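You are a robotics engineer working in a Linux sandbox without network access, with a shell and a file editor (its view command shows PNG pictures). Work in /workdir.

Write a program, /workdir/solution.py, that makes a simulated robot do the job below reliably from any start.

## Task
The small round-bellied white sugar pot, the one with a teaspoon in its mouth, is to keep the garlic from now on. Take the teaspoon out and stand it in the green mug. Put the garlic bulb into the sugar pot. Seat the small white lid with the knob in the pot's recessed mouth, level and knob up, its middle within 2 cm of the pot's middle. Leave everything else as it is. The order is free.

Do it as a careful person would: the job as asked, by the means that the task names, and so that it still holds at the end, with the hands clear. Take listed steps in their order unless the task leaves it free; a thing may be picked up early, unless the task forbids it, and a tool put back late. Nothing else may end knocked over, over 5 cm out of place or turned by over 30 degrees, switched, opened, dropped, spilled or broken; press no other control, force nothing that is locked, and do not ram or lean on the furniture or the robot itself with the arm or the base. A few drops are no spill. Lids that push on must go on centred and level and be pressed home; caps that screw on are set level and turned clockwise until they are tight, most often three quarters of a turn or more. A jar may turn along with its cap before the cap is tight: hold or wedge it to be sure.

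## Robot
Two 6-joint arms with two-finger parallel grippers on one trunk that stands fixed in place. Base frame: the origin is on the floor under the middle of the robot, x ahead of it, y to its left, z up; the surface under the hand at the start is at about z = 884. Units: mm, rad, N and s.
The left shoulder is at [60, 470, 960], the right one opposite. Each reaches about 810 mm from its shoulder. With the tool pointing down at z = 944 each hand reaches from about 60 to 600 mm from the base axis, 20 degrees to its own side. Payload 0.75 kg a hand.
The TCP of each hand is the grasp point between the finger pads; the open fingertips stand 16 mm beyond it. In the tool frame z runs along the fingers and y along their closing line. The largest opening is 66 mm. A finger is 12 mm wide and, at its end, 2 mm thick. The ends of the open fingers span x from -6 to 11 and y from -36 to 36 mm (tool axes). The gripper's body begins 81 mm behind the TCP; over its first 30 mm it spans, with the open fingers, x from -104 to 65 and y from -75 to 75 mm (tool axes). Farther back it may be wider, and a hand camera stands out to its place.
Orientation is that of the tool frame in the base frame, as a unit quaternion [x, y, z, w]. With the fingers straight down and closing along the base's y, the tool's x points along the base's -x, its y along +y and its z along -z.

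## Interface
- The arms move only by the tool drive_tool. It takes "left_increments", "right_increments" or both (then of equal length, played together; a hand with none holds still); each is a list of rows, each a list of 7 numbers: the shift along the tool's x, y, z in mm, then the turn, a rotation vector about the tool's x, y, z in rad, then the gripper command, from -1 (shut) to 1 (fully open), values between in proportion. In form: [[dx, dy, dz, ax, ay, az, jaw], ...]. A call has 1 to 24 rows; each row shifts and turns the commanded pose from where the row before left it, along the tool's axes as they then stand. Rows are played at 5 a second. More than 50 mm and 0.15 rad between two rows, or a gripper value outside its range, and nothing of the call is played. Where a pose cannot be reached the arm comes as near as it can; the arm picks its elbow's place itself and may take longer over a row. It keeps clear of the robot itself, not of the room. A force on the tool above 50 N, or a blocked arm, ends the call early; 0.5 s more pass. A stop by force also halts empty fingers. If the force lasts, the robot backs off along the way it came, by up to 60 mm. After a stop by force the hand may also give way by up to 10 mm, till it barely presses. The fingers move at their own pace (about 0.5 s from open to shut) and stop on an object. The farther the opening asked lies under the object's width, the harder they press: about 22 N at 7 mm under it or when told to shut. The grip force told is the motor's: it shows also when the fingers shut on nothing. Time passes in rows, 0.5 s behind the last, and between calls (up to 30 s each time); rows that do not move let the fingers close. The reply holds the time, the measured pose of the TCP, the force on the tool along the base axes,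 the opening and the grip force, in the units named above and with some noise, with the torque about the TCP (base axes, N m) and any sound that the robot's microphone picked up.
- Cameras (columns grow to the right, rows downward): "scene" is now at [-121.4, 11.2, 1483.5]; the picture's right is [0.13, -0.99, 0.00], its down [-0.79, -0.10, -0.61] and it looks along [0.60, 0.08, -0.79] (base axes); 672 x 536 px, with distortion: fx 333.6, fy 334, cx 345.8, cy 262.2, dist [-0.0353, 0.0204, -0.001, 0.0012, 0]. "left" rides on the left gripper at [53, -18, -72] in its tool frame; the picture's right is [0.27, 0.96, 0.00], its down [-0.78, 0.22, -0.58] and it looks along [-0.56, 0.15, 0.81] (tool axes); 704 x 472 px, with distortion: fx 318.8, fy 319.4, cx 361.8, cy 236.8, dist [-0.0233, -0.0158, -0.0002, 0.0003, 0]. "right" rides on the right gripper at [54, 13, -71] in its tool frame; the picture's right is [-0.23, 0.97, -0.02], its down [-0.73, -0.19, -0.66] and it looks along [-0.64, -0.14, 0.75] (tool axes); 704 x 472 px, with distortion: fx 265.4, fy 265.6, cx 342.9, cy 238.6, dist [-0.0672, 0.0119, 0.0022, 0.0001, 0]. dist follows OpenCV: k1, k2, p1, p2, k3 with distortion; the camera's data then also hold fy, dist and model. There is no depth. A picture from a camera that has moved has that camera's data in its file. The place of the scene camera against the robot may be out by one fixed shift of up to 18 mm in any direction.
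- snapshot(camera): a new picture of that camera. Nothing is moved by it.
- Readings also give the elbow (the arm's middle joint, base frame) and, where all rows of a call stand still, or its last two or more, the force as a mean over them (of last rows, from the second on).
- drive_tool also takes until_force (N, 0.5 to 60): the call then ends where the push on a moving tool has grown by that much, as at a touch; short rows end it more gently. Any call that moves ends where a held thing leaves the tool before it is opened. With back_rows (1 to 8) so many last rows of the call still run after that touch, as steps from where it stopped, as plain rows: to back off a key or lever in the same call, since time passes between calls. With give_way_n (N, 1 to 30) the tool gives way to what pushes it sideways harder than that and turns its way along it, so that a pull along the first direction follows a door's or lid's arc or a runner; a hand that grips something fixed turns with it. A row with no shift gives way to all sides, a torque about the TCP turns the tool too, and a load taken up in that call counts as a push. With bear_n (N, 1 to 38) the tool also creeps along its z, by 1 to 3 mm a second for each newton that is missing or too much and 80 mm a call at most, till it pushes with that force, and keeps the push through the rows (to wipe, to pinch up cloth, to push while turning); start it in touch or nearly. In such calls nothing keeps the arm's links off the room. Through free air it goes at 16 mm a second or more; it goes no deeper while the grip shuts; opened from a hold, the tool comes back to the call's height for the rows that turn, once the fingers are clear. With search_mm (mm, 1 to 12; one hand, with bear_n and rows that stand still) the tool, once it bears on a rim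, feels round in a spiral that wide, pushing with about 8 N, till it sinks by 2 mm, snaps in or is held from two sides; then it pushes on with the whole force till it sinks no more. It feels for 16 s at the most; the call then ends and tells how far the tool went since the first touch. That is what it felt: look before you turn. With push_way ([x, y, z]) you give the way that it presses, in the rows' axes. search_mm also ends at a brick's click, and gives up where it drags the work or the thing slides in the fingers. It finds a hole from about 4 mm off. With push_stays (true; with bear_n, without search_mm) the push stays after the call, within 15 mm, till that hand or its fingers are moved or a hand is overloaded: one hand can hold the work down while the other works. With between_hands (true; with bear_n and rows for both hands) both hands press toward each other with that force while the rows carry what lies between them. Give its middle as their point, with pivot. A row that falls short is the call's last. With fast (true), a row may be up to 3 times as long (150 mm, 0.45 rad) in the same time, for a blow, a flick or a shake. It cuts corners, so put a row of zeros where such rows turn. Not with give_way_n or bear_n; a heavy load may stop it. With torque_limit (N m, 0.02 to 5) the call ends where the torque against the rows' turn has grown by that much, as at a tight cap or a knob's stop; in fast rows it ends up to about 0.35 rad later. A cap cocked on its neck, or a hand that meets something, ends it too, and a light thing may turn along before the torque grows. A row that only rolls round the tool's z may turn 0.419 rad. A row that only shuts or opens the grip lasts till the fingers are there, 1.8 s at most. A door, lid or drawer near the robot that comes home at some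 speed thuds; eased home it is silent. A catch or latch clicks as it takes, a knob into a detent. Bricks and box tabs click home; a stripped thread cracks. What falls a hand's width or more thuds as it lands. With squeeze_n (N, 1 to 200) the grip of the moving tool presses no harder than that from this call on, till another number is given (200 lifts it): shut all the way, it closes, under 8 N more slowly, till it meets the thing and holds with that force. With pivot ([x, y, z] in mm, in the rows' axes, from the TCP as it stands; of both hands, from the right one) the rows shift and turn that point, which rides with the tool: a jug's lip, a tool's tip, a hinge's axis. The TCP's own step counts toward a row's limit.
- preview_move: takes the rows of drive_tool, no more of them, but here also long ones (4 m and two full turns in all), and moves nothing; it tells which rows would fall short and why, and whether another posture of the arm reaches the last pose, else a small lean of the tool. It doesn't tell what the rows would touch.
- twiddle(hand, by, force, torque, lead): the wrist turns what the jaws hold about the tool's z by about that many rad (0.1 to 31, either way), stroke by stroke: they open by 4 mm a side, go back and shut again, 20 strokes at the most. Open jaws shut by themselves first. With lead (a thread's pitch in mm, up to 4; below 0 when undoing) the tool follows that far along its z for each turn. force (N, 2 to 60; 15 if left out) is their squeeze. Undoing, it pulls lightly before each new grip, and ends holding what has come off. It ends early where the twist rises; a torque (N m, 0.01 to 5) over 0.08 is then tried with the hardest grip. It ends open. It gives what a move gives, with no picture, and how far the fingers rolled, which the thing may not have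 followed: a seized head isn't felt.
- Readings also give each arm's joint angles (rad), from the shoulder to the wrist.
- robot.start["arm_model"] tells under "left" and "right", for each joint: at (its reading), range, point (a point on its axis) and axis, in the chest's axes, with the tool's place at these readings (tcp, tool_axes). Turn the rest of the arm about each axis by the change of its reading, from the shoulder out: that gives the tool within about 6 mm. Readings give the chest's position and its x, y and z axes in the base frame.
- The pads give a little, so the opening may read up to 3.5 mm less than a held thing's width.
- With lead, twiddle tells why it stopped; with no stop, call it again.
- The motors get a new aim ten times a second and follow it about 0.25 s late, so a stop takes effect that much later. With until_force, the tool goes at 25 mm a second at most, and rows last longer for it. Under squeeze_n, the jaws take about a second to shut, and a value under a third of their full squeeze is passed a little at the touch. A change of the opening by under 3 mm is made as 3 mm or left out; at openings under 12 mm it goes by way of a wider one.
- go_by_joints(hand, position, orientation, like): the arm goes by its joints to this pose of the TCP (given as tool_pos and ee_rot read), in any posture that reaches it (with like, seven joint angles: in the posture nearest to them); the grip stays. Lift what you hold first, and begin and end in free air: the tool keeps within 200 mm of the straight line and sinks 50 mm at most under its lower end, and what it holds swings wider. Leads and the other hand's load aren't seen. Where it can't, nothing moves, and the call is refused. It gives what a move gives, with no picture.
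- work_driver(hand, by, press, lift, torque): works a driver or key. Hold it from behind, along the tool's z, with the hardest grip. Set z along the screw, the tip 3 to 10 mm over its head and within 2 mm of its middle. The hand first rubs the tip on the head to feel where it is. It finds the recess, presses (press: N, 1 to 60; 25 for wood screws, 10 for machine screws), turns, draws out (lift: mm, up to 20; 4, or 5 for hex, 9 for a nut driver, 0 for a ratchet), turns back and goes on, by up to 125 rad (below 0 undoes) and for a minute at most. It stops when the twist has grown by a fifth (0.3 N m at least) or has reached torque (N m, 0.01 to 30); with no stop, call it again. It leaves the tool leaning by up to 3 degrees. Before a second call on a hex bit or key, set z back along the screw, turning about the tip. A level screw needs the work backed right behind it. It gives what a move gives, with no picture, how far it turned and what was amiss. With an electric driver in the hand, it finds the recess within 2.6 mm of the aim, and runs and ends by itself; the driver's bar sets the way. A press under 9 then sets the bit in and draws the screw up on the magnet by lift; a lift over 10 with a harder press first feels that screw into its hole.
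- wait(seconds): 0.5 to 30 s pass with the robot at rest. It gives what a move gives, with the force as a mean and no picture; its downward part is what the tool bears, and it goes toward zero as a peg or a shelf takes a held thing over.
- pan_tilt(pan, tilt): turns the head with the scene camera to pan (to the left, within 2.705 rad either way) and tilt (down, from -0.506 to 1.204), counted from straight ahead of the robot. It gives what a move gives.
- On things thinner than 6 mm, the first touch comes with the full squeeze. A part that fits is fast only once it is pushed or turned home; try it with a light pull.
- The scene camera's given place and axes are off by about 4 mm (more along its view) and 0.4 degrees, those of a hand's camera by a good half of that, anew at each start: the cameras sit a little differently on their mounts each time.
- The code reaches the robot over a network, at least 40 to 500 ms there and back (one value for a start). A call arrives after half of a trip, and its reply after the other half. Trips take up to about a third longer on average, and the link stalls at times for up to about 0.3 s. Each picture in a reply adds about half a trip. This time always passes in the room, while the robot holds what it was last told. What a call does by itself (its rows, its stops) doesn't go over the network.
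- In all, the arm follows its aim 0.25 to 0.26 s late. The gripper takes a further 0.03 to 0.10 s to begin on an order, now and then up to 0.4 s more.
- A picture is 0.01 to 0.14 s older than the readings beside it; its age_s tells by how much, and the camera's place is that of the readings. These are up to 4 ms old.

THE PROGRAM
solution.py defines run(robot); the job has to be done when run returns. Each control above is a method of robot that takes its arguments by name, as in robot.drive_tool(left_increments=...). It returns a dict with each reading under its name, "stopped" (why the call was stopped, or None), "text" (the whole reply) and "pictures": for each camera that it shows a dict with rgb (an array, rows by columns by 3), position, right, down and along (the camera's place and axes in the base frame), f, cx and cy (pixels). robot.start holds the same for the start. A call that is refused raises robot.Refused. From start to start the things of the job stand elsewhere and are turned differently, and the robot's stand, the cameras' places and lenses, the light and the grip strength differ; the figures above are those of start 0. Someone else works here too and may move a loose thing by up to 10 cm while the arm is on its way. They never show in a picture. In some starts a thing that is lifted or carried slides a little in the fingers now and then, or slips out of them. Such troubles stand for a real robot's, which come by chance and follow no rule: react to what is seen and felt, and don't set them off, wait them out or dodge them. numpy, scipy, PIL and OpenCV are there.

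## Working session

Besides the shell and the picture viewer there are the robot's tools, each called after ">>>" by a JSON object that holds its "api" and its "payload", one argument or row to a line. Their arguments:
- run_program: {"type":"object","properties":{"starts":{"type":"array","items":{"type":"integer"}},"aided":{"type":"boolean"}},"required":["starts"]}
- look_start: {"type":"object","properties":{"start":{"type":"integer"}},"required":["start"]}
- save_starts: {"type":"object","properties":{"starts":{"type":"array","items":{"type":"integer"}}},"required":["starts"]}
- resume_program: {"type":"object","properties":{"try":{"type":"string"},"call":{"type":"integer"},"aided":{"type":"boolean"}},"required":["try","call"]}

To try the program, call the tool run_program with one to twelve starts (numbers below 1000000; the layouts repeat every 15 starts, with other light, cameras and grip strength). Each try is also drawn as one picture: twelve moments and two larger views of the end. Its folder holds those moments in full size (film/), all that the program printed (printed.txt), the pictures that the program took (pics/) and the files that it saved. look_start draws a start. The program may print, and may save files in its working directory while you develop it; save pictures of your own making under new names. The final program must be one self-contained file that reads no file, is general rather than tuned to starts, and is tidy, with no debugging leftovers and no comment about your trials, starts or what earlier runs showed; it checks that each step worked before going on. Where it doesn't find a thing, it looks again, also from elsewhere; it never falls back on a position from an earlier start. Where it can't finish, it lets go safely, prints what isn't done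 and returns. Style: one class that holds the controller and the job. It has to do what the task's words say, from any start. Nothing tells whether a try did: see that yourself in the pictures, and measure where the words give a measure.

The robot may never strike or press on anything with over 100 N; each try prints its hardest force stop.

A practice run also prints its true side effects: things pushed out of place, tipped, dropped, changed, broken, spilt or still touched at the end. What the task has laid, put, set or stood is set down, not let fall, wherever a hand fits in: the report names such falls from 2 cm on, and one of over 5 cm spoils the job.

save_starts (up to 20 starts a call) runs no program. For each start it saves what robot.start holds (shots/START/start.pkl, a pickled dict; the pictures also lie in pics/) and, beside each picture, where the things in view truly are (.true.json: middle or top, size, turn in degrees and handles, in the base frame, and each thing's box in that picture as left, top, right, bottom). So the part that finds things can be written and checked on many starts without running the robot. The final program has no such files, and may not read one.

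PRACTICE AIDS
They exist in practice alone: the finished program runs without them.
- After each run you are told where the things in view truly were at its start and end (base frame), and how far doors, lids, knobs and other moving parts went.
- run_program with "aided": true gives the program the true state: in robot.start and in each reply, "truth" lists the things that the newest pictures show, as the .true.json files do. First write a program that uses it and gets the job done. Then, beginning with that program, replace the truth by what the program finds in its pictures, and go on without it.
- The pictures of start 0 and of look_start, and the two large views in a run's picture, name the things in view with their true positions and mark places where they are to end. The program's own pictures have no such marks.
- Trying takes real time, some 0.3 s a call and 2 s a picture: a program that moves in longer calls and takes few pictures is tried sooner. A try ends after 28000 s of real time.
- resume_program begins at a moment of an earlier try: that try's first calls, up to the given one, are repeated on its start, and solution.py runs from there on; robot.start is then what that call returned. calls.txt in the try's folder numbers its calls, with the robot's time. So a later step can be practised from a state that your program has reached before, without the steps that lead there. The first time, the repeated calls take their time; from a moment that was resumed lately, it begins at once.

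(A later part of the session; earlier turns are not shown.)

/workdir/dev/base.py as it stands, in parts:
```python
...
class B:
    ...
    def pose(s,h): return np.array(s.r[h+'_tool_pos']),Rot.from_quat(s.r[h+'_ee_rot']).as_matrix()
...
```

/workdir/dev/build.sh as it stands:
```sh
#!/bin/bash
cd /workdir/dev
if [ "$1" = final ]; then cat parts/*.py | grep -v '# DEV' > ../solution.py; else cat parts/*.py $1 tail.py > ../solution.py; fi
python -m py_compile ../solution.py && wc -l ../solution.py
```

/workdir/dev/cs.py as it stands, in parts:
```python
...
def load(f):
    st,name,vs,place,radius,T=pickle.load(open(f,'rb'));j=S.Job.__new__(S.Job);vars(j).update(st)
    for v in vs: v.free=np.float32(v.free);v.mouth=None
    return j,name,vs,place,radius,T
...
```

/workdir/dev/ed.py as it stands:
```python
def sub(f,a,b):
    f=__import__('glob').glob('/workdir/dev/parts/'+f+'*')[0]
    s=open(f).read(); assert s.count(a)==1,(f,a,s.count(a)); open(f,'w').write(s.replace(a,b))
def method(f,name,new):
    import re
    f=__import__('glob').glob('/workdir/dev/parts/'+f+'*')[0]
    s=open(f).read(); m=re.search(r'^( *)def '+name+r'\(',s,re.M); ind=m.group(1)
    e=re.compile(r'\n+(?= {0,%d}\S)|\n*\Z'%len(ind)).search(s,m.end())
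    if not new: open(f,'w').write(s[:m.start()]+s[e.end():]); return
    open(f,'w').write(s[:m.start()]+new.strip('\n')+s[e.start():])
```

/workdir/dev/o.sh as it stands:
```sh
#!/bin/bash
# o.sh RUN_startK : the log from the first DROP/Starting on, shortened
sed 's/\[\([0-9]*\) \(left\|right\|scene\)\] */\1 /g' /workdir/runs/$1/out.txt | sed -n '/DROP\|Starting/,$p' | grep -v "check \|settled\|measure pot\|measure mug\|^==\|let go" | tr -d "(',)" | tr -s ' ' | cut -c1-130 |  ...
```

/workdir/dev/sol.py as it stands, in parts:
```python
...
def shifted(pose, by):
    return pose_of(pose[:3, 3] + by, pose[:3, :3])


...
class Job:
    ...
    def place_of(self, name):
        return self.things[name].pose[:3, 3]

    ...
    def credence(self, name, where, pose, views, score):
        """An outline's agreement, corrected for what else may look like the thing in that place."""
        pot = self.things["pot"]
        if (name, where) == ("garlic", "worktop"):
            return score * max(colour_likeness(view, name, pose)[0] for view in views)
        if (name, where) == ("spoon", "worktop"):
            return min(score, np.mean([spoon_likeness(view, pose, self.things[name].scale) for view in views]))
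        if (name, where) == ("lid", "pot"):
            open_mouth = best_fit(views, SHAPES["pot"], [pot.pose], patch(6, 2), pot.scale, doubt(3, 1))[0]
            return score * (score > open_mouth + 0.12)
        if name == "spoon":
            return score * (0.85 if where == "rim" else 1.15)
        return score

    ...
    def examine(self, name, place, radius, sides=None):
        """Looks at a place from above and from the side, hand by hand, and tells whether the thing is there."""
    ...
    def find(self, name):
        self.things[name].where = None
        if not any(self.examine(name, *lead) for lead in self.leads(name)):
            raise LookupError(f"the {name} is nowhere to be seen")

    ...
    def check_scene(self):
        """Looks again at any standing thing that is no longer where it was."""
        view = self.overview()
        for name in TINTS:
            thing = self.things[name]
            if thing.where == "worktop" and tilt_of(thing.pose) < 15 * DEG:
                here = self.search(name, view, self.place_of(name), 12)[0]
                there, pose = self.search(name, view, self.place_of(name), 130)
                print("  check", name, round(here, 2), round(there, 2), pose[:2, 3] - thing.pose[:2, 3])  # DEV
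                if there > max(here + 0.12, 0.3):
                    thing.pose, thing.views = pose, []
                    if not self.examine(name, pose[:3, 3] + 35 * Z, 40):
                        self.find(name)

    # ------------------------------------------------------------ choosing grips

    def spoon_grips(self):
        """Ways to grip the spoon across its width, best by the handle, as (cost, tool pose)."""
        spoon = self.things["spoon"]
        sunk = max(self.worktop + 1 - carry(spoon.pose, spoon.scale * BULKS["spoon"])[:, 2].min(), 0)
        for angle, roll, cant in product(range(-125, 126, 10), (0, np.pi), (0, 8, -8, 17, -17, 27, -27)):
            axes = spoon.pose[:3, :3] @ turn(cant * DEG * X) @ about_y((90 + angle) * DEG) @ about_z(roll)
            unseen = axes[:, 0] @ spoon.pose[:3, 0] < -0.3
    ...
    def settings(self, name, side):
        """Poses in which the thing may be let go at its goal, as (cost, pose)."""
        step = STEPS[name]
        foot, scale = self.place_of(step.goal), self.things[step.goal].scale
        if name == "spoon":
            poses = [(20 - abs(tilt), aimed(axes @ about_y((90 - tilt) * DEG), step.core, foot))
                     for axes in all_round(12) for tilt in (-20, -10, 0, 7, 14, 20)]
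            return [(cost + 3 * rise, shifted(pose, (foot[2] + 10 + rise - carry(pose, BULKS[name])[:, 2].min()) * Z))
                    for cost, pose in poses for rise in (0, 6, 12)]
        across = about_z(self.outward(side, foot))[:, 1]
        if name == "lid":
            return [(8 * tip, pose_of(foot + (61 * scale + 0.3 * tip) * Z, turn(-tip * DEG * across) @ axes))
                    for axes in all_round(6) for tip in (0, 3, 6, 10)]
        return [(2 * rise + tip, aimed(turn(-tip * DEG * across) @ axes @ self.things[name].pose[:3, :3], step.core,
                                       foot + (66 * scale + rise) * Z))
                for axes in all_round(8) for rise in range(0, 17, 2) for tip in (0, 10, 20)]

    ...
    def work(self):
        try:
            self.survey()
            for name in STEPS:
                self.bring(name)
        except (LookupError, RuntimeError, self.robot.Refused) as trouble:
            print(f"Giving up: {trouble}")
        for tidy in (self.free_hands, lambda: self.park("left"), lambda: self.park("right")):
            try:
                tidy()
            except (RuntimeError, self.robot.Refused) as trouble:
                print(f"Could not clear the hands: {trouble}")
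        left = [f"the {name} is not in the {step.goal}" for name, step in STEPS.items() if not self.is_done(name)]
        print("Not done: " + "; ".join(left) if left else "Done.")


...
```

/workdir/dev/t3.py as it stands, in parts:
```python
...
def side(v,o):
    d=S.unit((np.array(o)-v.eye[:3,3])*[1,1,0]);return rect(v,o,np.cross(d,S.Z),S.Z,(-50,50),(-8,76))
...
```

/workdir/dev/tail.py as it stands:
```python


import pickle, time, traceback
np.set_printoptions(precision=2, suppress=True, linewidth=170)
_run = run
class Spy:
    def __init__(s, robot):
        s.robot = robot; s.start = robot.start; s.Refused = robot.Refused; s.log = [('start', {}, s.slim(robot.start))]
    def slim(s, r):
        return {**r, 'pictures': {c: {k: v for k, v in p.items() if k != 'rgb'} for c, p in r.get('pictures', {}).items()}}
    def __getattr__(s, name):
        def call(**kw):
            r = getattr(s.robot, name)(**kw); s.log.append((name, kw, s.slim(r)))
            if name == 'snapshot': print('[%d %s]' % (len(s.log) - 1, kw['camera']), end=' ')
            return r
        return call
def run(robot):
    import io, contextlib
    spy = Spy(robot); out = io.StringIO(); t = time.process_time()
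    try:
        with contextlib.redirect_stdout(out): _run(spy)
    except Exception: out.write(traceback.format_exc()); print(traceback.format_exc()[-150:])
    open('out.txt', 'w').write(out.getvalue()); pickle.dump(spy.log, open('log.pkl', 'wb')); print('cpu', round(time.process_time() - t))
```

>>> {"api": "run_program", "payload": {
  "starts": [72,78,79,80,81,82,83,84,85,86],
  "aided": true
}}

```text
start 72: the program ran to its end; ended at 295 s after 157 calls; force stops 0; side effects: none; picture: runs/024_start72/film.png
truly, at the start (base frame, mm): teaspoon middle [507.0, 11.0, 1005.0], turned -69.0 degrees; garlic bulb middle [434.0, 239.0, 959.0], turned 136.0 degrees; sugar bowl middle [507.0, 11.0, 966.0], turned -69.0 degrees; sugar bowl lid middle [579.0, -242.0, 951.0], turned -23.0 degrees; mug middle [570.0, 183.0, 981.0], turned 31.0 degrees
truly, at the end (base frame, mm): teaspoon middle [560.0, 167.0, 998.0], turned 141.0 degrees; mug top [555.0, 174.0, 940.0], turned 31.0 degrees; garlic bulb middle [507.0, 13.0, 967.0], turned 120.0 degrees; sugar bowl middle [508.0, 11.0, 966.0], turned -69.0 degrees; sugar bowl lid middle [507.0, 11.0, 1011.0], turned 1.0 degrees
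truly, parts that move: dial turns from 0 (shut) to 355 (open) degrees: 0 at the start, 0 to 0 on the way, 0 at the end; right hot plate heat dial turns from 210 (shut) to 0 (open) degrees: 210 at the start, 210 to 210 on the way, 210 at the end; left hot plate heat dial turns from 210 (shut) to 0 (open) degrees: 210 at the start, 210 to 210 on the way, 210 at the end; kitchen scale tare button slides from 0 (shut) to 2 (open) mm: -0 at the start, -0 to -0 on the way, -0 at the end; left unit top drawer slides from 0 (shut) to 388 (open) mm: 67.9 at the start, 67.9 to 67.9 on the way, 67.9 at the end
cpu 20

start 78: the program ran to its end; ended at 314 s after 156 calls; force stops 0; side effects: none; picture: runs/024_start78/film.png
truly, at the start (base frame, mm): teaspoon middle [485.0, -78.0, 988.0], turned -76.0 degrees; mug top [561.0, 194.0, 924.0], turned 159.0 degrees; garlic bulb middle [493.0, 90.0, 943.0], turned -43.0 degrees; sugar bowl middle [485.0, -78.0, 950.0], turned -76.0 degrees; sugar bowl lid middle [464.0, -249.0, 935.0], turned 54.0 degrees; mug middle [545.0, 200.0, 965.0], turned 159.0 degrees
truly, at the end (base frame, mm): teaspoon middle [569.0, 190.0, 981.0], turned 158.0 degrees; mug top [561.0, 194.0, 924.0], turned 159.0 degrees; garlic bulb middle [485.0, -76.0, 951.0], turned -59.0 degrees; sugar bowl middle [486.0, -78.0, 950.0], turned -76.0 degrees; sugar bowl lid middle [486.0, -79.0, 994.0], turned 78.0 degrees; mug middle [545.0, 200.0, 965.0], turned 159.0 degrees; kitchen scale tare button middle [661.0, -532.0, 941.0], slid to -0.0 (shut 0.0, open 2.0)
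truly, parts that move: dial turns from 0 (shut) to 355 (open) degrees: 0 at the start, 0 to 0 on the way, 0 at the end; kitchen scale tare button slides from 0 (shut) to 2 (open) mm: -0 at the start, -0 to -0 on the way, -0 at the end; right hot plate heat dial turns from 210 (shut) to 0 (open) degrees: 210 at the start, 210 to 210 on the way, 210 at the end; left hot plate heat dial turns from 210 (shut) to 0 (open) degrees: 210 at the start, 210 to 210 on the way, 210 at the end; left unit top drawer slides from 0 (shut) to 380 (open) mm: 66.7 at the start, 66.7 to 66.7 on the way, 66.7 at the end
cpu 21

start 79: the program ran to its end; ended at 267 s after 151 calls; force stops 0; side effects: none; picture: runs/024_start79/film.png
truly, at the start (base frame, mm): teaspoon middle [386.0, -27.0, 978.0], turned -92.0 degrees; mug top [497.0, 162.0, 915.0], turned -82.0 degrees; garlic bulb middle [333.0, 193.0, 933.0], turned 104.0 degrees; sugar bowl middle [386.0, -27.0, 940.0], turned -92.0 degrees; sugar bowl lid middle [338.0, -301.0, 926.0], turned -76.0 degrees; mug middle [499.0, 144.0, 955.0], turned -82.0 degrees; dial middle [579.0, -251.0, 955.0], turned to 0.0 degrees (shut 0.0, open 355.0); kitchen timer middle [579.0, -251.0, 925.0], turned -67.0 degrees; right hot plate heat dial middle [635.0, 226.0, 951.0], turned to 210.0 degrees (shut 210.0, open 0.0)
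truly, at the end (base frame, mm): teaspoon middle [495.0, 161.0, 972.0], turned 131.0 degrees; mug top [491.0, 169.0, 915.0], turned -83.0 degrees; garlic bulb middle [386.0, -27.0, 941.0], turned 96.0 degrees; sugar bowl middle [386.0, -27.0, 940.0], turned -93.0 degrees; sugar bowl lid middle [386.0, -26.0, 985.0], turned -49.0 degrees; kitchen scale tare button middle [523.0, -515.0, 932.0], slid to -0.0 (shut 0.0, open 2.0); left hot plate heat dial middle [643.0, 456.0, 951.0], turned to 210.0 degrees (shut 210.0, open 0.0); dial middle [579.0, -251.0, 955.0], turned to 0.0 degrees (shut 0.0, open 355.0); hot plate plug middle [639.0, 719.0, 1088.0], turned -2.0 degrees; kitchen scale middle [633.0, -432.0, 936.0], turned -81.0 degrees; mug middle [494.0, 152.0, 955.0], turned -83.0 degrees; kitchen timer middle [579.0, -251.0, 925.0], turned -67.0 degrees
truly, parts that move: dial turns from 0 (shut) to 355 (open) degrees: 0 at the start, 0 to 0 on the way, 0 at the end; right hot plate heat dial turns from 210 (shut) to 0 (open) degrees: 210 at the start, 210 to 210 on the way, 210 at the end; left hot plate heat dial turns from 210 (shut) to 0 (open) degrees: 210 at the start, 210 to 210 on the way, 210 at the end; kitchen scale tare button slides from 0 (shut) to 2 (open) mm: -0 at the start, -0 to -0 on the way, -0 at the end; left unit top drawer slides from 0 (shut) to 380 (open) mm: 0 at the start, 0 to 0 on the way, 0 at the end; left unit second drawer slides from 0 (shut) to 380 (open) mm: 26.6 at the start, 26.6 to 26.6 on the way, 26.6 at the end
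cpu 21

start 80: the program ran to its end; ended at 253 s after 149 calls; force stops 0; side effects: none; picture: runs/024_start80/film.png
truly, at the start (base frame, mm): teaspoon middle [477.0, 46.0, 978.0], turned -95.0 degrees; garlic bulb middle [419.0, 273.0, 933.0], turned -64.0 degrees; sugar bowl middle [477.0, 46.0, 940.0], turned -95.0 degrees; sugar bowl lid middle [530.0, -229.0, 926.0], turned -63.0 degrees; mug middle [519.0, 182.0, 955.0], turned -22.0 degrees; kitchen scale tare button middle [658.0, -408.0, 932.0], slid to -0.0 (shut 0.0, open 2.0)
truly, at the end (base frame, mm): teaspoon middle [510.0, 180.0, 973.0], turned 141.0 degrees; mug top [503.0, 188.0, 915.0], turned -22.0 degrees; garlic bulb middle [476.0, 48.0, 941.0], turned -80.0 degrees; sugar bowl middle [478.0, 46.0, 940.0], turned -97.0 degrees; sugar bowl lid middle [478.0, 44.0, 985.0], turned -40.0 degrees; mug middle [519.0, 182.0, 955.0], turned -22.0 degrees
truly, parts that move: kitchen scale tare button slides from 0 (shut) to 2 (open) mm: -0 at the start, -0 to -0 on the way, -0 at the end; dial turns from 0 (shut) to 355 (open) degrees: 0 at the start, 0 to 0 on the way, 0 at the end; right hot plate heat dial turns from 210 (shut) to 0 (open) degrees: 210 at the start, 210 to 210 on the way, 210 at the end; left hot plate heat dial turns from 210 (shut) to 0 (open) degrees: 210 at the start, 210 to 210 on the way, 210 at the end; left unit top drawer slides from 0 (shut) to 380 (open) mm: 0 at the start, 0 to 0 on the way, 0 at the end; left unit second drawer slides from 0 (shut) to 380 (open) mm: 0 at the start, 0 to 0 on the way, 0 at the end
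cpu 20

start 81: the program ran to its end; ended at 346 s after 198 calls; force stops 0; side effects: none; picture: runs/024_start81/film.png
truly, at the start (base frame, mm): teaspoon middle [436.0, -30.0, 955.0], turned -85.0 degrees; garlic bulb middle [347.0, 216.0, 911.0], turned 177.0 degrees; sugar bowl middle [436.0, -30.0, 918.0], turned -85.0 degrees; sugar bowl lid middle [429.0, -313.0, 904.0], turned 149.0 degrees; mug middle [458.0, 167.0, 932.0], turned 95.0 degrees; dial middle [627.0, -240.0, 933.0], turned to 0.0 degrees (shut 0.0, open 355.0)
truly, at the end (base frame, mm): teaspoon middle [461.0, 144.0, 950.0], turned 160.0 degrees; mug top [454.0, 151.0, 893.0], turned 94.0 degrees; garlic bulb middle [436.0, -29.0, 919.0], turned 162.0 degrees; sugar bowl middle [437.0, -29.0, 918.0], turned -85.0 degrees; sugar bowl lid middle [435.0, -29.0, 961.0], turned -169.0 degrees; kitchen scale tare button middle [596.0, -465.0, 910.0], slid to -0.0 (shut 0.0, open 1.0); mug middle [452.0, 168.0, 932.0], turned 94.0 degrees; hot plate plug middle [653.0, 711.0, 1062.0], turned 0.0 degrees; left hot plate heat dial middle [668.0, 454.0, 928.0], turned to 210.0 degrees (shut 210.0, open 0.0)
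truly, parts that move: dial turns from 0 (shut) to 355 (open) degrees: 0 at the start, 0 to 0 on the way, 0 at the end; right hot plate heat dial turns from 210 (shut) to 0 (open) degrees: 210 at the start, 210 to 210 on the way, 210 at the end; left hot plate heat dial turns from 210 (shut) to 0 (open) degrees: 210 at the start, 210 to 210 on the way, 210 at the end; kitchen scale tare button slides from 0 (shut) to 1 (open) mm: -0 at the start, -0 to -0 on the way, -0 at the end; left unit top drawer slides from 0 (shut) to 371 (open) mm: 0 at the start, 0 to 0 on the way, 0 at the end; left unit second drawer slides from 0 (shut) to 371 (open) mm: 0 at the start, 0 to 0 on the way, 0 at the end
cpu 24

start 82: the program ran to its end; ended at 292 s after 157 calls; force stops 0; side effects: none; picture: runs/024_start82/film.png
truly, at the start (base frame, mm): teaspoon middle [461.0, 50.0, 954.0], turned -83.0 degrees; mug top [519.0, 265.0, 892.0], turned -107.0 degrees; garlic bulb middle [394.0, 229.0, 910.0], turned -63.0 degrees; sugar bowl middle [461.0, 49.0, 917.0], turned -83.0 degrees; sugar bowl lid middle [425.0, -77.0, 903.0], turned -176.0 degrees; mug middle [514.0, 248.0, 932.0], turned -107.0 degrees; kitchen scale tare button middle [620.0, -404.0, 909.0], slid to -0.0 (shut 0.0, open 1.0)
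truly, at the end (base frame, mm): teaspoon middle [531.0, 255.0, 951.0], turned 146.0 degrees; mug top [519.0, 265.0, 892.0], turned -107.0 degrees; garlic bulb middle [461.0, 48.0, 918.0], turned -68.0 degrees; sugar bowl middle [462.0, 49.0, 917.0], turned -83.0 degrees; sugar bowl lid middle [463.0, 48.0, 960.0], turned -164.0 degrees; mug middle [514.0, 248.0, 932.0], turned -107.0 degrees; kitchen scale tare button middle [620.0, -404.0, 909.0], slid to -0.0 (shut 0.0, open 1.0)
truly, parts that move: kitchen scale tare button slides from 0 (shut) to 1 (open) mm: -0 at the start, -0 to -0 on the way, -0 at the end; dial turns from 0 (shut) to 355 (open) degrees: 0 at the start, 0 to 0 on the way, 0 at the end; right hot plate heat dial turns from 210 (shut) to 0 (open) degrees: 210 at the start, 210 to 210 on the way, 210 at the end; left hot plate heat dial turns from 210 (shut) to 0 (open) degrees: 210 at the start, 210 to 210 on the way, 210 at the end; left unit top drawer slides from 0 (shut) to 370 (open) mm: 45.8 at the start, 45.8 to 45.8 on the way, 45.8 at the end
cpu 20

start 83: the program ran to its end; ended at 283 s after 156 calls; force stops 0; side effects: none; picture: runs/024_start83/film.png
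truly, at the start (base frame, mm): teaspoon middle [424.0, -20.0, 965.0], turned -79.0 degrees; mug top [543.0, 122.0, 902.0], turned 13.0 degrees; garlic bulb middle [433.0, 195.0, 921.0], turned -171.0 degrees; sugar bowl middle [424.0, -20.0, 927.0], turned -79.0 degrees; sugar bowl lid middle [377.0, -165.0, 913.0], turned 151.0 degrees; mug middle [560.0, 126.0, 942.0], turned 13.0 degrees; dial middle [578.0, -228.0, 942.0], turned to 0.0 degrees (shut 0.0, open 355.0); kitchen timer middle [578.0, -228.0, 912.0], turned -44.0 degrees
truly, at the end (base frame, mm): teaspoon middle [545.0, 112.0, 959.0], turned 118.0 degrees; mug top [543.0, 121.0, 902.0], turned 13.0 degrees; garlic bulb middle [424.0, -18.0, 928.0], turned 173.0 degrees; sugar bowl middle [422.0, -21.0, 927.0], turned -79.0 degrees; sugar bowl lid middle [423.0, -22.0, 971.0], turned 164.0 degrees; kitchen scale tare button middle [599.0, -447.0, 919.0], slid to -0.0 (shut 0.0, open 1.0); left hot plate heat dial middle [644.0, 467.0, 938.0], turned to 210.0 degrees (shut 210.0, open 0.0); dial middle [578.0, -228.0, 942.0], turned to 0.0 degrees (shut 0.0, open 355.0)
truly, parts that move: dial turns from 0 (shut) to 355 (open) degrees: 0 at the start, 0 to 0 on the way, 0 at the end; right hot plate heat dial turns from 210 (shut) to 0 (open) degrees: 210 at the start, 210 to 210 on the way, 210 at the end; left hot plate heat dial turns from 210 (shut) to 0 (open) degrees: 210 at the start, 210 to 210 on the way, 210 at the end; kitchen scale tare button slides from 0 (shut) to 1 (open) mm: -0 at the start, -0 to -0 on the way, -0 at the end; left unit top drawer slides from 0 (shut) to 371 (open) mm: 0 at the start, 0 to 0 on the way, 0 at the end
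cpu 21

start 84: the program ran to its end; ended at 258 s after 159 calls; force stops 0; side effects: none; picture: runs/024_start84/film.png
truly, at the start (base frame, mm): teaspoon middle [472.0, -16.0, 973.0], turned -84.0 degrees; garlic bulb middle [444.0, 146.0, 928.0], turned -178.0 degrees; sugar bowl middle [472.0, -16.0, 935.0], turned -84.0 degrees; sugar bowl lid middle [491.0, -192.0, 921.0], turned 123.0 degrees; mug middle [559.0, 195.0, 950.0], turned -11.0 degrees; dial middle [609.0, -224.0, 950.0], turned to 0.0 degrees (shut 0.0, open 355.0); kitchen timer middle [609.0, -224.0, 920.0], turned -91.0 degrees
truly, at the end (base frame, mm): teaspoon middle [549.0, 192.0, 967.0], turned 155.0 degrees; mug top [542.0, 198.0, 910.0], turned -11.0 degrees; garlic bulb middle [470.0, -17.0, 936.0], turned 174.0 degrees; sugar bowl middle [471.0, -17.0, 935.0], turned -84.0 degrees; sugar bowl lid middle [471.0, -17.0, 980.0], turned 141.0 degrees; kitchen scale tare button middle [627.0, -461.0, 927.0], slid to -0.0 (shut 0.0, open 2.0); mug middle [559.0, 195.0, 950.0], turned -11.0 degrees
truly, parts that move: dial turns from 0 (shut) to 355 (open) degrees: 0 at the start, 0 to 0 on the way, 0 at the end; kitchen scale tare button slides from 0 (shut) to 2 (open) mm: -0 at the start, -0 to -0 on the way, -0 at the end; right hot plate heat dial turns from 210 (shut) to 0 (open) degrees: 210 at the start, 210 to 210 on the way, 210 at the end; left hot plate heat dial turns from 210 (shut) to 0 (open) degrees: 210 at the start, 210 to 210 on the way, 210 at the end; left unit top drawer slides from 0 (shut) to 380 (open) mm: 63.8 at the start, 63.8 to 63.8 on the way, 63.8 at the end
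cpu 20

start 85: the program ran to its end; ended at 259 s after 155 calls; force stops 0; side effects: none; picture: runs/024_start85/film.png
truly, at the start (base frame, mm): teaspoon middle [421.0, 31.0, 971.0], turned -86.0 degrees; mug top [531.0, 242.0, 908.0], turned 156.0 degrees; garlic bulb middle [324.0, 147.0, 926.0], turned 0.0 degrees; sugar bowl middle [421.0, 31.0, 933.0], turned -86.0 degrees; sugar bowl lid middle [508.0, -123.0, 919.0], turned 179.0 degrees; mug middle [514.0, 250.0, 948.0], turned 156.0 degrees; dial middle [589.0, -180.0, 948.0], turned to 0.0 degrees (shut 0.0, open 355.0); kitchen timer middle [589.0, -180.0, 918.0], turned -49.0 degrees
truly, at the end (base frame, mm): teaspoon middle [538.0, 238.0, 965.0], turned 149.0 degrees; mug top [531.0, 242.0, 908.0], turned 156.0 degrees; garlic bulb middle [421.0, 31.0, 934.0], turned 1.0 degrees; sugar bowl middle [421.0, 31.0, 933.0], turned -85.0 degrees; sugar bowl lid middle [421.0, 30.0, 978.0], turned -163.0 degrees; mug middle [514.0, 250.0, 948.0], turned 156.0 degrees; left hot plate heat dial middle [620.0, 538.0, 944.0], turned to 210.0 degrees (shut 210.0, open 0.0); kitchen scale tare button middle [626.0, -405.0, 925.0], slid to -0.0 (shut 0.0, open 2.0); right hot plate heat dial middle [641.0, 309.0, 944.0], turned to 210.0 degrees (shut 210.0, open 0.0)
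truly, parts that move: dial turns from 0 (shut) to 355 (open) degrees: 0 at the start, 0 to 0 on the way, 0 at the end; right hot plate heat dial turns from 210 (shut) to 0 (open) degrees: 210 at the start, 210 to 210 on the way, 210 at the end; kitchen scale tare button slides from 0 (shut) to 2 (open) mm: -0 at the start, -0 to -0 on the way, -0 at the end; left hot plate heat dial turns from 210 (shut) to 0 (open) degrees: 210 at the start, 210 to 210 on the way, 210 at the end; left unit top drawer slides from 0 (shut) to 380 (open) mm: 0 at the start, 0 to 0 on the way, 0 at the end
cpu 20

start 86: the program ran to its end; ended at 307 s after 187 calls; force stops 0; side effects: none; picture: runs/024_start86/film.png
truly, at the start (base frame, mm): teaspoon middle [375.0, -7.0, 962.0], turned -91.0 degrees; mug top [451.0, 276.0, 900.0], turned 120.0 degrees; garlic bulb middle [430.0, 121.0, 918.0], turned -174.0 degrees; sugar bowl middle [375.0, -7.0, 925.0], turned -91.0 degrees; sugar bowl lid middle [361.0, -164.0, 910.0], turned 125.0 degrees; mug middle [443.0, 291.0, 939.0], turned 120.0 degrees; dial middle [521.0, -221.0, 940.0], turned to 0.0 degrees (shut 0.0, open 355.0); kitchen timer middle [521.0, -221.0, 910.0], turned -79.0 degrees
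truly, at the end (base frame, mm): teaspoon middle [457.0, 282.0, 956.0], turned -136.0 degrees; mug top [451.0, 276.0, 900.0], turned 120.0 degrees; garlic bulb middle [374.0, -4.0, 926.0], turned 178.0 degrees; sugar bowl middle [374.0, -5.0, 925.0], turned -91.0 degrees; sugar bowl lid middle [373.0, -5.0, 968.0], turned 144.0 degrees; kitchen scale tare button middle [503.0, -455.0, 916.0], slid to -0.0 (shut 0.0, open 1.0); mug middle [443.0, 291.0, 939.0], turned 120.0 degrees; dial middle [521.0, -221.0, 940.0], turned to 0.0 degrees (shut 0.0, open 355.0); kitchen timer middle [521.0, -221.0, 910.0], turned -79.0 degrees; kitchen scale middle [629.0, -404.0, 920.0], turned -96.0 degrees; left unit top drawer middle [417.0, -550.0, 753.0], slid to 0.0 (shut 0.0, open 373.0); left hot plate heat dial middle [678.0, 455.0, 935.0], turned to 210.0 degrees (shut 210.0, open 0.0)
truly, parts that move: dial turns from 0 (shut) to 355 (open) degrees: 0 at the start, 0 to 0 on the way, 0 at the end; right hot plate heat dial turns from 210 (shut) to 0 (open) degrees: 210 at the start, 210 to 210 on the way, 210 at the end; kitchen scale tare button slides from 0 (shut) to 1 (open) mm: -0 at the start, -0 to -0 on the way, -0 at the end; left hot plate heat dial turns from 210 (shut) to 0 (open) degrees: 210 at the start, 210 to 210 on the way, 210 at the end; left unit top drawer slides from 0 (shut) to 373 (open) mm: 0 at the start, 0 to 0 on the way, 0 at the end
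cpu 22
```

```bash
cd /workdir/dev; cat tr.py; for s in 79 81; do python tr.py 024_start$s mug | cut -c1-150 | head -12; sed -n '/== spoon/,/== garlic/p' ../runs/024_start$s/out.txt | grep -v "check " | cut -c1-140 | head -24; done; ./o.sh 024_start81 | head -20;  ./o.sh 024_start86 | head -20
```

```text
# tr.py RUN name : when the truth of a thing changes
import sys,glob,pickle,numpy as np
L=pickle.load(open(glob.glob(f'/workdir/runs/{sys.argv[1]}*')[0]+'/log.pkl','rb'));last=None;lk=0
for k,l in enumerate(L):
    for t in l[2].get('truth',[]):
        if t['name']==sys.argv[2] and 'centre' in t:
            c=np.array(t['centre'])
            if last is None or np.linalg.norm(c-last)>3: print(lk,'->',k,c,t.get('tilt'));last=c
            lk=k
0 -> 0 [499. 144. 955.] 0
72 -> 73 [494. 151. 955.] 0
== spoon 88.2
  grip left lean 35 at -54.0 [ 43.55  25.43  77.9   31.18  60.06 119.44]
[53 left]   measure spoon left [387.52 -30.6  970.89] [-0.47 -0.93] 0.64
[56 left]   measure spoon left [387.42 -30.28 971.18] [-0.38 -0.43] 0.62
  settled 4 [-0.17  0.33 -0.9 ]
  gap 8.1
[66 right]   measure mug right [498.76 158.29 907.99] [-1.11 -0.55] 0.67
[67 left]   hold 0.64 [-2.18 -1.45 -2.69  5.26 -0.2   3.81] 8.1
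  set lean 35 z 70.03261118321018
  settled 1 [-0.71 -0.36 -0.81]
  settled 2 [ 0.03 -0.47  0.8 ]
[80 left] [82 left] [84 left]   measure mug left [494.44 166.45 907.98] [-5.38  7.65] 0.75
  measure mug left [494.65 166.31 908.  ] [ 0.25 -0.19] 0.71
  measure mug left [494.32 166.78 907.98] [-0.11  0.3 ] 0.71
  recognise spoon [('worktop', 0.07), ('mug', 0.69)] [495.31 161.55  69.58] tilt 133.6
== garlic 154.9
0 -> 0 [458. 167. 932.] 0
77 -> 78 [452. 168. 932.] 0
== spoon 85.7
  grip left lean 25 at -53.0 [ 43.08  35.12  61.98  21.62  68.09 136.62]
[53 left]   measure spoon left [439.69 -25.   947.95] [-0.05 -0.35] 0.58
[56 left]   measure spoon left [439.77 -24.83 948.07] [ 0.18 -0.13] 0.65
  settled 1 [-0.2   0.82 -0.03]
  gap 0.0
[61 left]   hold 0.38 [-36.2    1.23  26.72   0.39 -45.01   1.7 ] 0.0
  hold 0.53 [ 4.95 -0.26  1.36 55.14  2.47 23.18] 0.0
[65 right]   measure mug right [462.23 154.82 885.76] [ 0.04 -0.41] 0.75
[66 left]   hold 0.5 [ -3.41   0.77   1.79   3.62 -10.45   3.76] 0.0
  hold 0.5 [-2.38  0.19 -0.1  21.28  1.54  6.26] 0.0
[70 right]   measure mug right [462.46 155.29 885.75] [0.28 0.07] 0.76
[71 left]   hold 0.64 [-1.49 -2.08 -7.46  1.02 17.25 -0.57] 0.0
[75 right]   measure mug right [462.09 155.09 885.74] [-0.1  -0.13] 0.75
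[76 left]   hold 0.52 [ -1.06   1.2    7.91  -6.28 -14.97  -2.26] 0.0
  set lean 51 z 69.9964363206991
  settled 0 [-1.17  1.69  0.6 ]
  settled 2 [0.39 0.01 0.02]
[87 left] [89 left] [91 left]   measure mug left [455.91 155.9  885.74] [-6.31  0.7 ] 0.78
  measure mug left [456.33 156.   885.76] [0.4  0.09] 0.74
  measure mug left [455.31 156.55 885.74] [-0.64  0.56] 0.72
  recognise spoon [('worktop', 0.01), ('mug', 0.47)] [457.13 150.89  69.14] tilt 129.7
== garlic 168.7
Starting over with the lid: the right arm stopped: stopped in row 1 right hand: the held thing left the tool; the commanded pose i
155 lead lid [ 386.84 -384.87 915.78]
158 160 162 recognise lid [worktop 0.8] [ 392.73 -376.04 -0.02] tilt 0.0
 grip right lean 25 at 0.0 [ 12.18 -9.67 133.26 9.24 35.27 152.68]
165 measure lid right [ 392.37 -376.27 885.77] [-0.36 -0.23] 0.84
167 measure lid right [ 392.71 -376.17 885.75] [ 0.15 -0.01] 0.85
 gap 18.4
181 hold 0.62 [-1.94 1.83 5.53 -0.57 -0.34 -0.72] 18.4
 set lean 27 z 59.97509803058051
 recognise lid [worktop -0.01 pot 0.76] [439.93 -24.13 57.78] tilt 1.6
Done.
Starting over with the lid: the right arm stopped: stopped in row 1 right hand: the held thing left the tool; the commanded pose i
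146 lead lid [ 358.07 -171.36 922.93]
148 150 152 recognise lid [worktop 0.84] [ 355.5 -168.96 0.03] tilt 0.0
 grip right lean 25 at -0.0 [ 48.69 2.81 116.9 -10.24 35.18 -152.45]
155 measure lid right [ 355.5 -168.96 892.96] [-0. -0.] 0.89
157 measure lid right [ 355.7 -168.81 892.99] [0.22 0.15] 0.87
 gap 18.4
166 hold 0.69 [ 2.45 -0.07 1.19 0.96 -0.12 0.92] 18.4
 set lean 26 z 59.98254851904687
 recognise lid [worktop -0.02 pot 0.81] [369.82 -5.49 57.93] tilt 2.2
Done.
```

```bash
cd /workdir/dev; cat > tl.py <<'EOF'
# tl.py RUN lo hi names... : truth per call
import sys,glob,pickle,numpy as np
L=pickle.load(open(glob.glob(f'/workdir/runs/{sys.argv[1]}*')[0]+'/log.pkl','rb'))
for k in range(int(sys.argv[2]),int(sys.argv[3])+1):
    n,kw,r=L[k];side='left' if 'left_increments' in kw else 'right'
    o=[k,n[:5]]
    if n=='drive_tool': o+=[side[0],len(kw[side+'_increments']),np.round(r[side+'_tool_pos']).astype(int).tolist(),r[side+'_finger_gap'],np.round(r[side+'_ft_force']).astype(int).tolist()]
    for t in r.get('truth',[]):
        if t['name'] in sys.argv[4:] and 'centre' in t: o+=[t['name'][:3],[round(x) for x in t['centre']],t.get('tilt'),t.get('yaw')]
    print(*o)
EOF
python tl.py 024_start79 66 76 mug teaspoon; python tl.py 024_start81 57 83 mug teaspoon
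```

```text
66 snaps tea [503, 158, 1091] 69 143.0 mug [499, 144, 955] 0 -82.0
67 snaps tea [503, 158, 1091] 69 143.0 mug [499, 144, 955] 0 -82.0
68 drive l 4 [522, 141, 1123] 8.1 [23, -16, 12] tea [504, 157, 1072] 70 131.0 mug [499, 144, 955] 0 -82.0
69 drive l 1 [521, 140, 1119] 8.1 [23, -15, 12] tea [502, 156, 1068] 69 131.0 mug [499, 144, 955] 0 -82.0
70 drive l 8 [518, 138, 1038] 8.1 [5, -3, 6] tea [502, 152, 988] 72 132.0 mug [499, 144, 955] 0 -82.0
71 drive l 2 [518, 138, 1031] 8.1 [10, -7, 9] tea [503, 152, 980] 72 131.0 mug [499, 144, 955] 0 -82.0
72 drive l 1 [519, 139, 1030] 8.1 [7, -4, 6] tea [503, 154, 980] 71 132.0 mug [499, 146, 955] 0 -82.0
73 drive l 1 [518, 139, 1027] 8.1 [10, -7, 9] tea [501, 157, 979] 67 131.0 mug [494, 151, 955] 0 -83.0
74 drive l 4 [518, 139, 1027] 30.2 [-4, 3, -4] tea [495, 161, 972] 57 131.0 mug [494, 152, 955] 0 -83.0
75 drive l 2 [518, 140, 1037] 30.2 [-2, 3, -9] tea [495, 161, 972] 57 131.0 mug [494, 152, 955] 0 -83.0
76 drive l 6 [498, 157, 1084] 30.2 [1, -2, -7] tea [495, 161, 972] 57 131.0 mug [494, 152, 955] 0 -83.0
57 drive l 3 [431, 29, 958] 24.1 [-3, 3, 3] tea [436, -30, 955] 1 -85.0 mug [458, 167, 932] 0 95.0
58 drive l 1 [431, 29, 954] 24.1 [4, -4, 5] tea [436, -30, 955] 1 -85.0 mug [458, 167, 932] 0 95.0
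59 drive l 5 [430, 30, 953] 0.0 [-13, 12, 0] tea [431, -30, 959] 90 -84.0 mug [458, 167, 932] 0 95.0
60 drive l 3 [431, 30, 968] 0.0 [0, 0, -8] tea [431, -30, 974] 90 -84.0 mug [458, 167, 932] 0 95.0
61 snaps tea [431, -30, 974] 90 -84.0 mug [458, 167, 932] 0 95.0
62 drive l 24 [482, 139, 1152] 0.0 [-3, 6, 1] tea [459, 147, 1100] 77 157.0 mug [458, 167, 932] 0 95.0
63 drive l 1 [486, 132, 1130] 0.0 [-14, 22, -11] tea [462, 142, 1080] 74 153.0 mug [458, 167, 932] 0 95.0
64 drive r 17 [305, -82, 1188] 66.0 [-6, -12, -10] tea [462, 142, 1080] 74 153.0 mug [458, 167, 932] 0 95.0
65 snaps tea [462, 142, 1080] 74 153.0 mug [458, 167, 932] 0 95.0
66 snaps tea [462, 142, 1080] 74 153.0 mug [458, 167, 932] 0 95.0
67 drive r 14 [294, -479, 1158] 66.0 [12, 1, 8] tea [462, 142, 1080] 74 153.0 mug [458, 167, 932] 0 95.0
68 drive l 7 [475, 118, 1116] 0.0 [11, -20, 7] tea [452, 139, 1068] 75 138.0 mug [458, 167, 932] 0 95.0
69 drive r 19 [329, -46, 1110] 66.0 [-7, -12, -5] tea [452, 139, 1068] 75 138.0 mug [458, 167, 932] 0 95.0
70 snaps tea [452, 139, 1068] 75 138.0 mug [458, 167, 932] 0 95.0
71 snaps tea [452, 139, 1068] 75 138.0 mug [458, 167, 932] 0 95.0
72 drive r 16 [296, -480, 1159] 66.0 [11, 1, 8] tea [452, 139, 1068] 75 138.0 mug [458, 167, 932] 0 95.0
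73 drive l 8 [483, 134, 1119] 0.0 [-11, 22, -8] tea [465, 146, 1067] 73 135.0 mug [458, 167, 932] 0 95.0
74 drive r 16 [293, -104, 1147] 66.0 [0, -3, 4] tea [465, 145, 1067] 73 135.0 mug [458, 167, 932] 0 95.0
75 snaps tea [465, 145, 1067] 73 135.0 mug [458, 167, 932] 0 95.0
76 snaps tea [465, 145, 1067] 73 135.0 mug [458, 167, 932] 0 95.0
77 drive l 8 [485, 126, 1099] 0.0 [14, -22, 7] tea [457, 139, 1051] 75 155.0 mug [458, 167, 932] 0 95.0
78 drive l 8 [483, 130, 1020] 0.0 [3, -6, 6] tea [455, 142, 972] 75 155.0 mug [452, 168, 932] 0 94.0
79 drive l 2 [483, 128, 1013] 0.0 [3, -7, 4] tea [455, 141, 965] 76 156.0 mug [452, 168, 932] 0 94.0
80 drive l 1 [483, 129, 1011] 0.0 [3, -6, 4] tea [455, 141, 962] 76 156.0 mug [452, 168, 932] 0 94.0
81 drive l 4 [484, 129, 1011] 22.1 [4, -5, 4] tea [461, 144, 950] 71 160.0 mug [452, 168, 932] 0 94.0
82 drive l 2 [484, 129, 1026] 22.1 [0, -1, -7] tea [461, 144, 950] 71 160.0 mug [452, 168, 932] 0 94.0
83 drive l 6 [454, 117, 1062] 22.1 [2, -1, -7] tea [461, 144, 950] 71 160.0 mug [452, 168, 932] 0 94.0
```

```bash
cd /workdir/dev; cat > /tmp/e.py <<'EOF'
import sys;sys.path.insert(0,'/workdir/dev')
from ed import *
sub('60','foot[2] + 10 + rise','foot[2] + 13 + rise')
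sub('60','for rise in (0, 6, 12)]','for rise in (0, 4, 8)]')
sub('50','''        pot = self.things["pot"]
        self.things["spoon"].scale = pot.scale
''','''        pot, spoon = self.things["pot"], self.things["spoon"]
        spoon.pose, spoon.scale = pot.pose, pot.scale
''')
sub('50','''                if there > max(here + 0.12, 0.3):
                    thing.pose, thing.views = pose, []
                    if not self.examine(name, pose[:3, 3] + 35 * Z, 40):
                        self.find(name)
''','''                if there > max(here + 0.12, 0.3):
                    self.relocate(name, pose)

    def relocate(self, name, guess):
        """Measures anew a standing thing that was moved; what was in it has gone along."""
        thing, before = self.things[name], self.place_of(name)
        thing.pose, thing.views = guess, []
        if not self.examine(name, guess[:3, 3] + 35 * Z, 40):
            self.find(name)
        for content in self.things.values():
            if content.where == name:
                content.pose = shifted(content.pose, self.place_of(name) - before)
''')
sub('60','except (LookupError, RuntimeError, self.robot.Refused) as trouble:','except (LookupError, RuntimeError, ValueError, self.robot.Refused) as trouble:')
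EOF
python /tmp/e.py; ./build.sh
cat > mv.py <<'EOF'
import glob,pickle,numpy as np,sys
for d in sorted(sum([glob.glob(f'/workdir/runs/{r}_*') for r in sys.argv[1:]],[])):
    L=pickle.load(open(d+'/log.pkl','rb'));last={};o=[];pos={}
    for k,l in enumerate(L):
        for s in('left','right'):
            if s+'_tool_pos' in l[2]: pos[s]=np.array(l[2][s+'_tool_pos']),l[2][s+'_finger_gap']
        if l[2].get('stopped'): o.append(f'STOP@{k}')
        for t in l[2].get('truth',[]):
            if 'centre' in t:
                c=np.array(t['centre']);n=t['name']
                if n in last and np.linalg.norm(c-last[n])>12 and abs(c[2]-last[n][2])<3 and all(g>64 for p,g in pos.values()): o.append(f'{n}@{k} {np.linalg.norm(c-last[n]):.0f}')
                last[n]=c
    if o: print(d[14:],*o)
EOF
python mv.py 016 018 022 024
```

```text
1528 ../solution.py
016_start5 sugar bowl lid@121 98
018_start61 sugar bowl lid@121 80
018_start62 sugar bowl lid@35 64
022_start72 STOP@102 STOP@353
022_start73 STOP@131
022_start77 sugar bowl lid@127 56 sugar bowl lid@128 16
024_start78 sugar bowl lid@35 56
024_start81 sugar bowl lid@133 78 STOP@147
024_start86 STOP@138
```

```bash
cd /workdir/dev; ./build.sh final; awk 'length>120' ../solution.py | wc -l; grep -n "print(\|open(\|DEV\|truth" ../solution.py; python - <<'EOF'
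import ast,builtins,re
src=open('/workdir/solution.py').read();t=ast.parse(src)
defs={n.name for n in ast.walk(t) if isinstance(n,(ast.FunctionDef,ast.ClassDef))}
stored={n.id for n in ast.walk(t) if isinstance(n,ast.Name) and isinstance(n.ctx,ast.Store)}|{a.arg for a in ast.walk(t) if isinstance(a,ast.arg)}
imported={(a.asname or a.name) for n in ast.walk(t) if isinstance(n,(ast.Import,ast.ImportFrom)) for a in n.names}
loaded={n.id for n in ast.walk(t) if isinstance(n,ast.Name) and isinstance(n.ctx,ast.Load)}
attrs={n.attr for n in ast.walk(t) if isinstance(n,ast.Attribute)}
print('undefined',loaded-defs-stored-imported-set(dir(builtins)))
print('unused',(defs|stored|imported)-loaded-attrs)
selfs={n.attr for n in ast.walk(t) if isinstance(n,ast.Attribute) and getattr(n.value,'id','')=='self'}
sst={n.attr for n in ast.walk(t) if isinstance(n,ast.Attribute) and getattr(n.value,'id','')=='self' and isinstance(n.ctx,ast.Store)}
print('self?',selfs-defs-sst)
for f in ast.walk(t):
    if isinstance(f,ast.FunctionDef):
        l={n.id for n in ast.walk(f) if isinstance(n,ast.Name) and isinstance(n.ctx,ast.Load)}
        s={n.id for n in ast.walk(f) if isinstance(n,ast.Name) and isinstance(n.ctx,ast.Store)}|{a.arg for a in f.args.args}
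        if s-l-{'_'}: print('unused in',f.name,s-l-{'_'})
EOF
```

```text
1491 ../solution.py
0
1471:                print(f"Starting over with the {name}: {trouble}")
1480:            print(f"Giving up: {trouble}")
1485:                print(f"Could not clear the hands: {trouble}")
1487:        print("Not done: " + "; ".join(left) if left else "Done.")
undefined {'trouble'}
unused {'_', '__init__'}
self? set()
unused in spare_settings {'side'}
```

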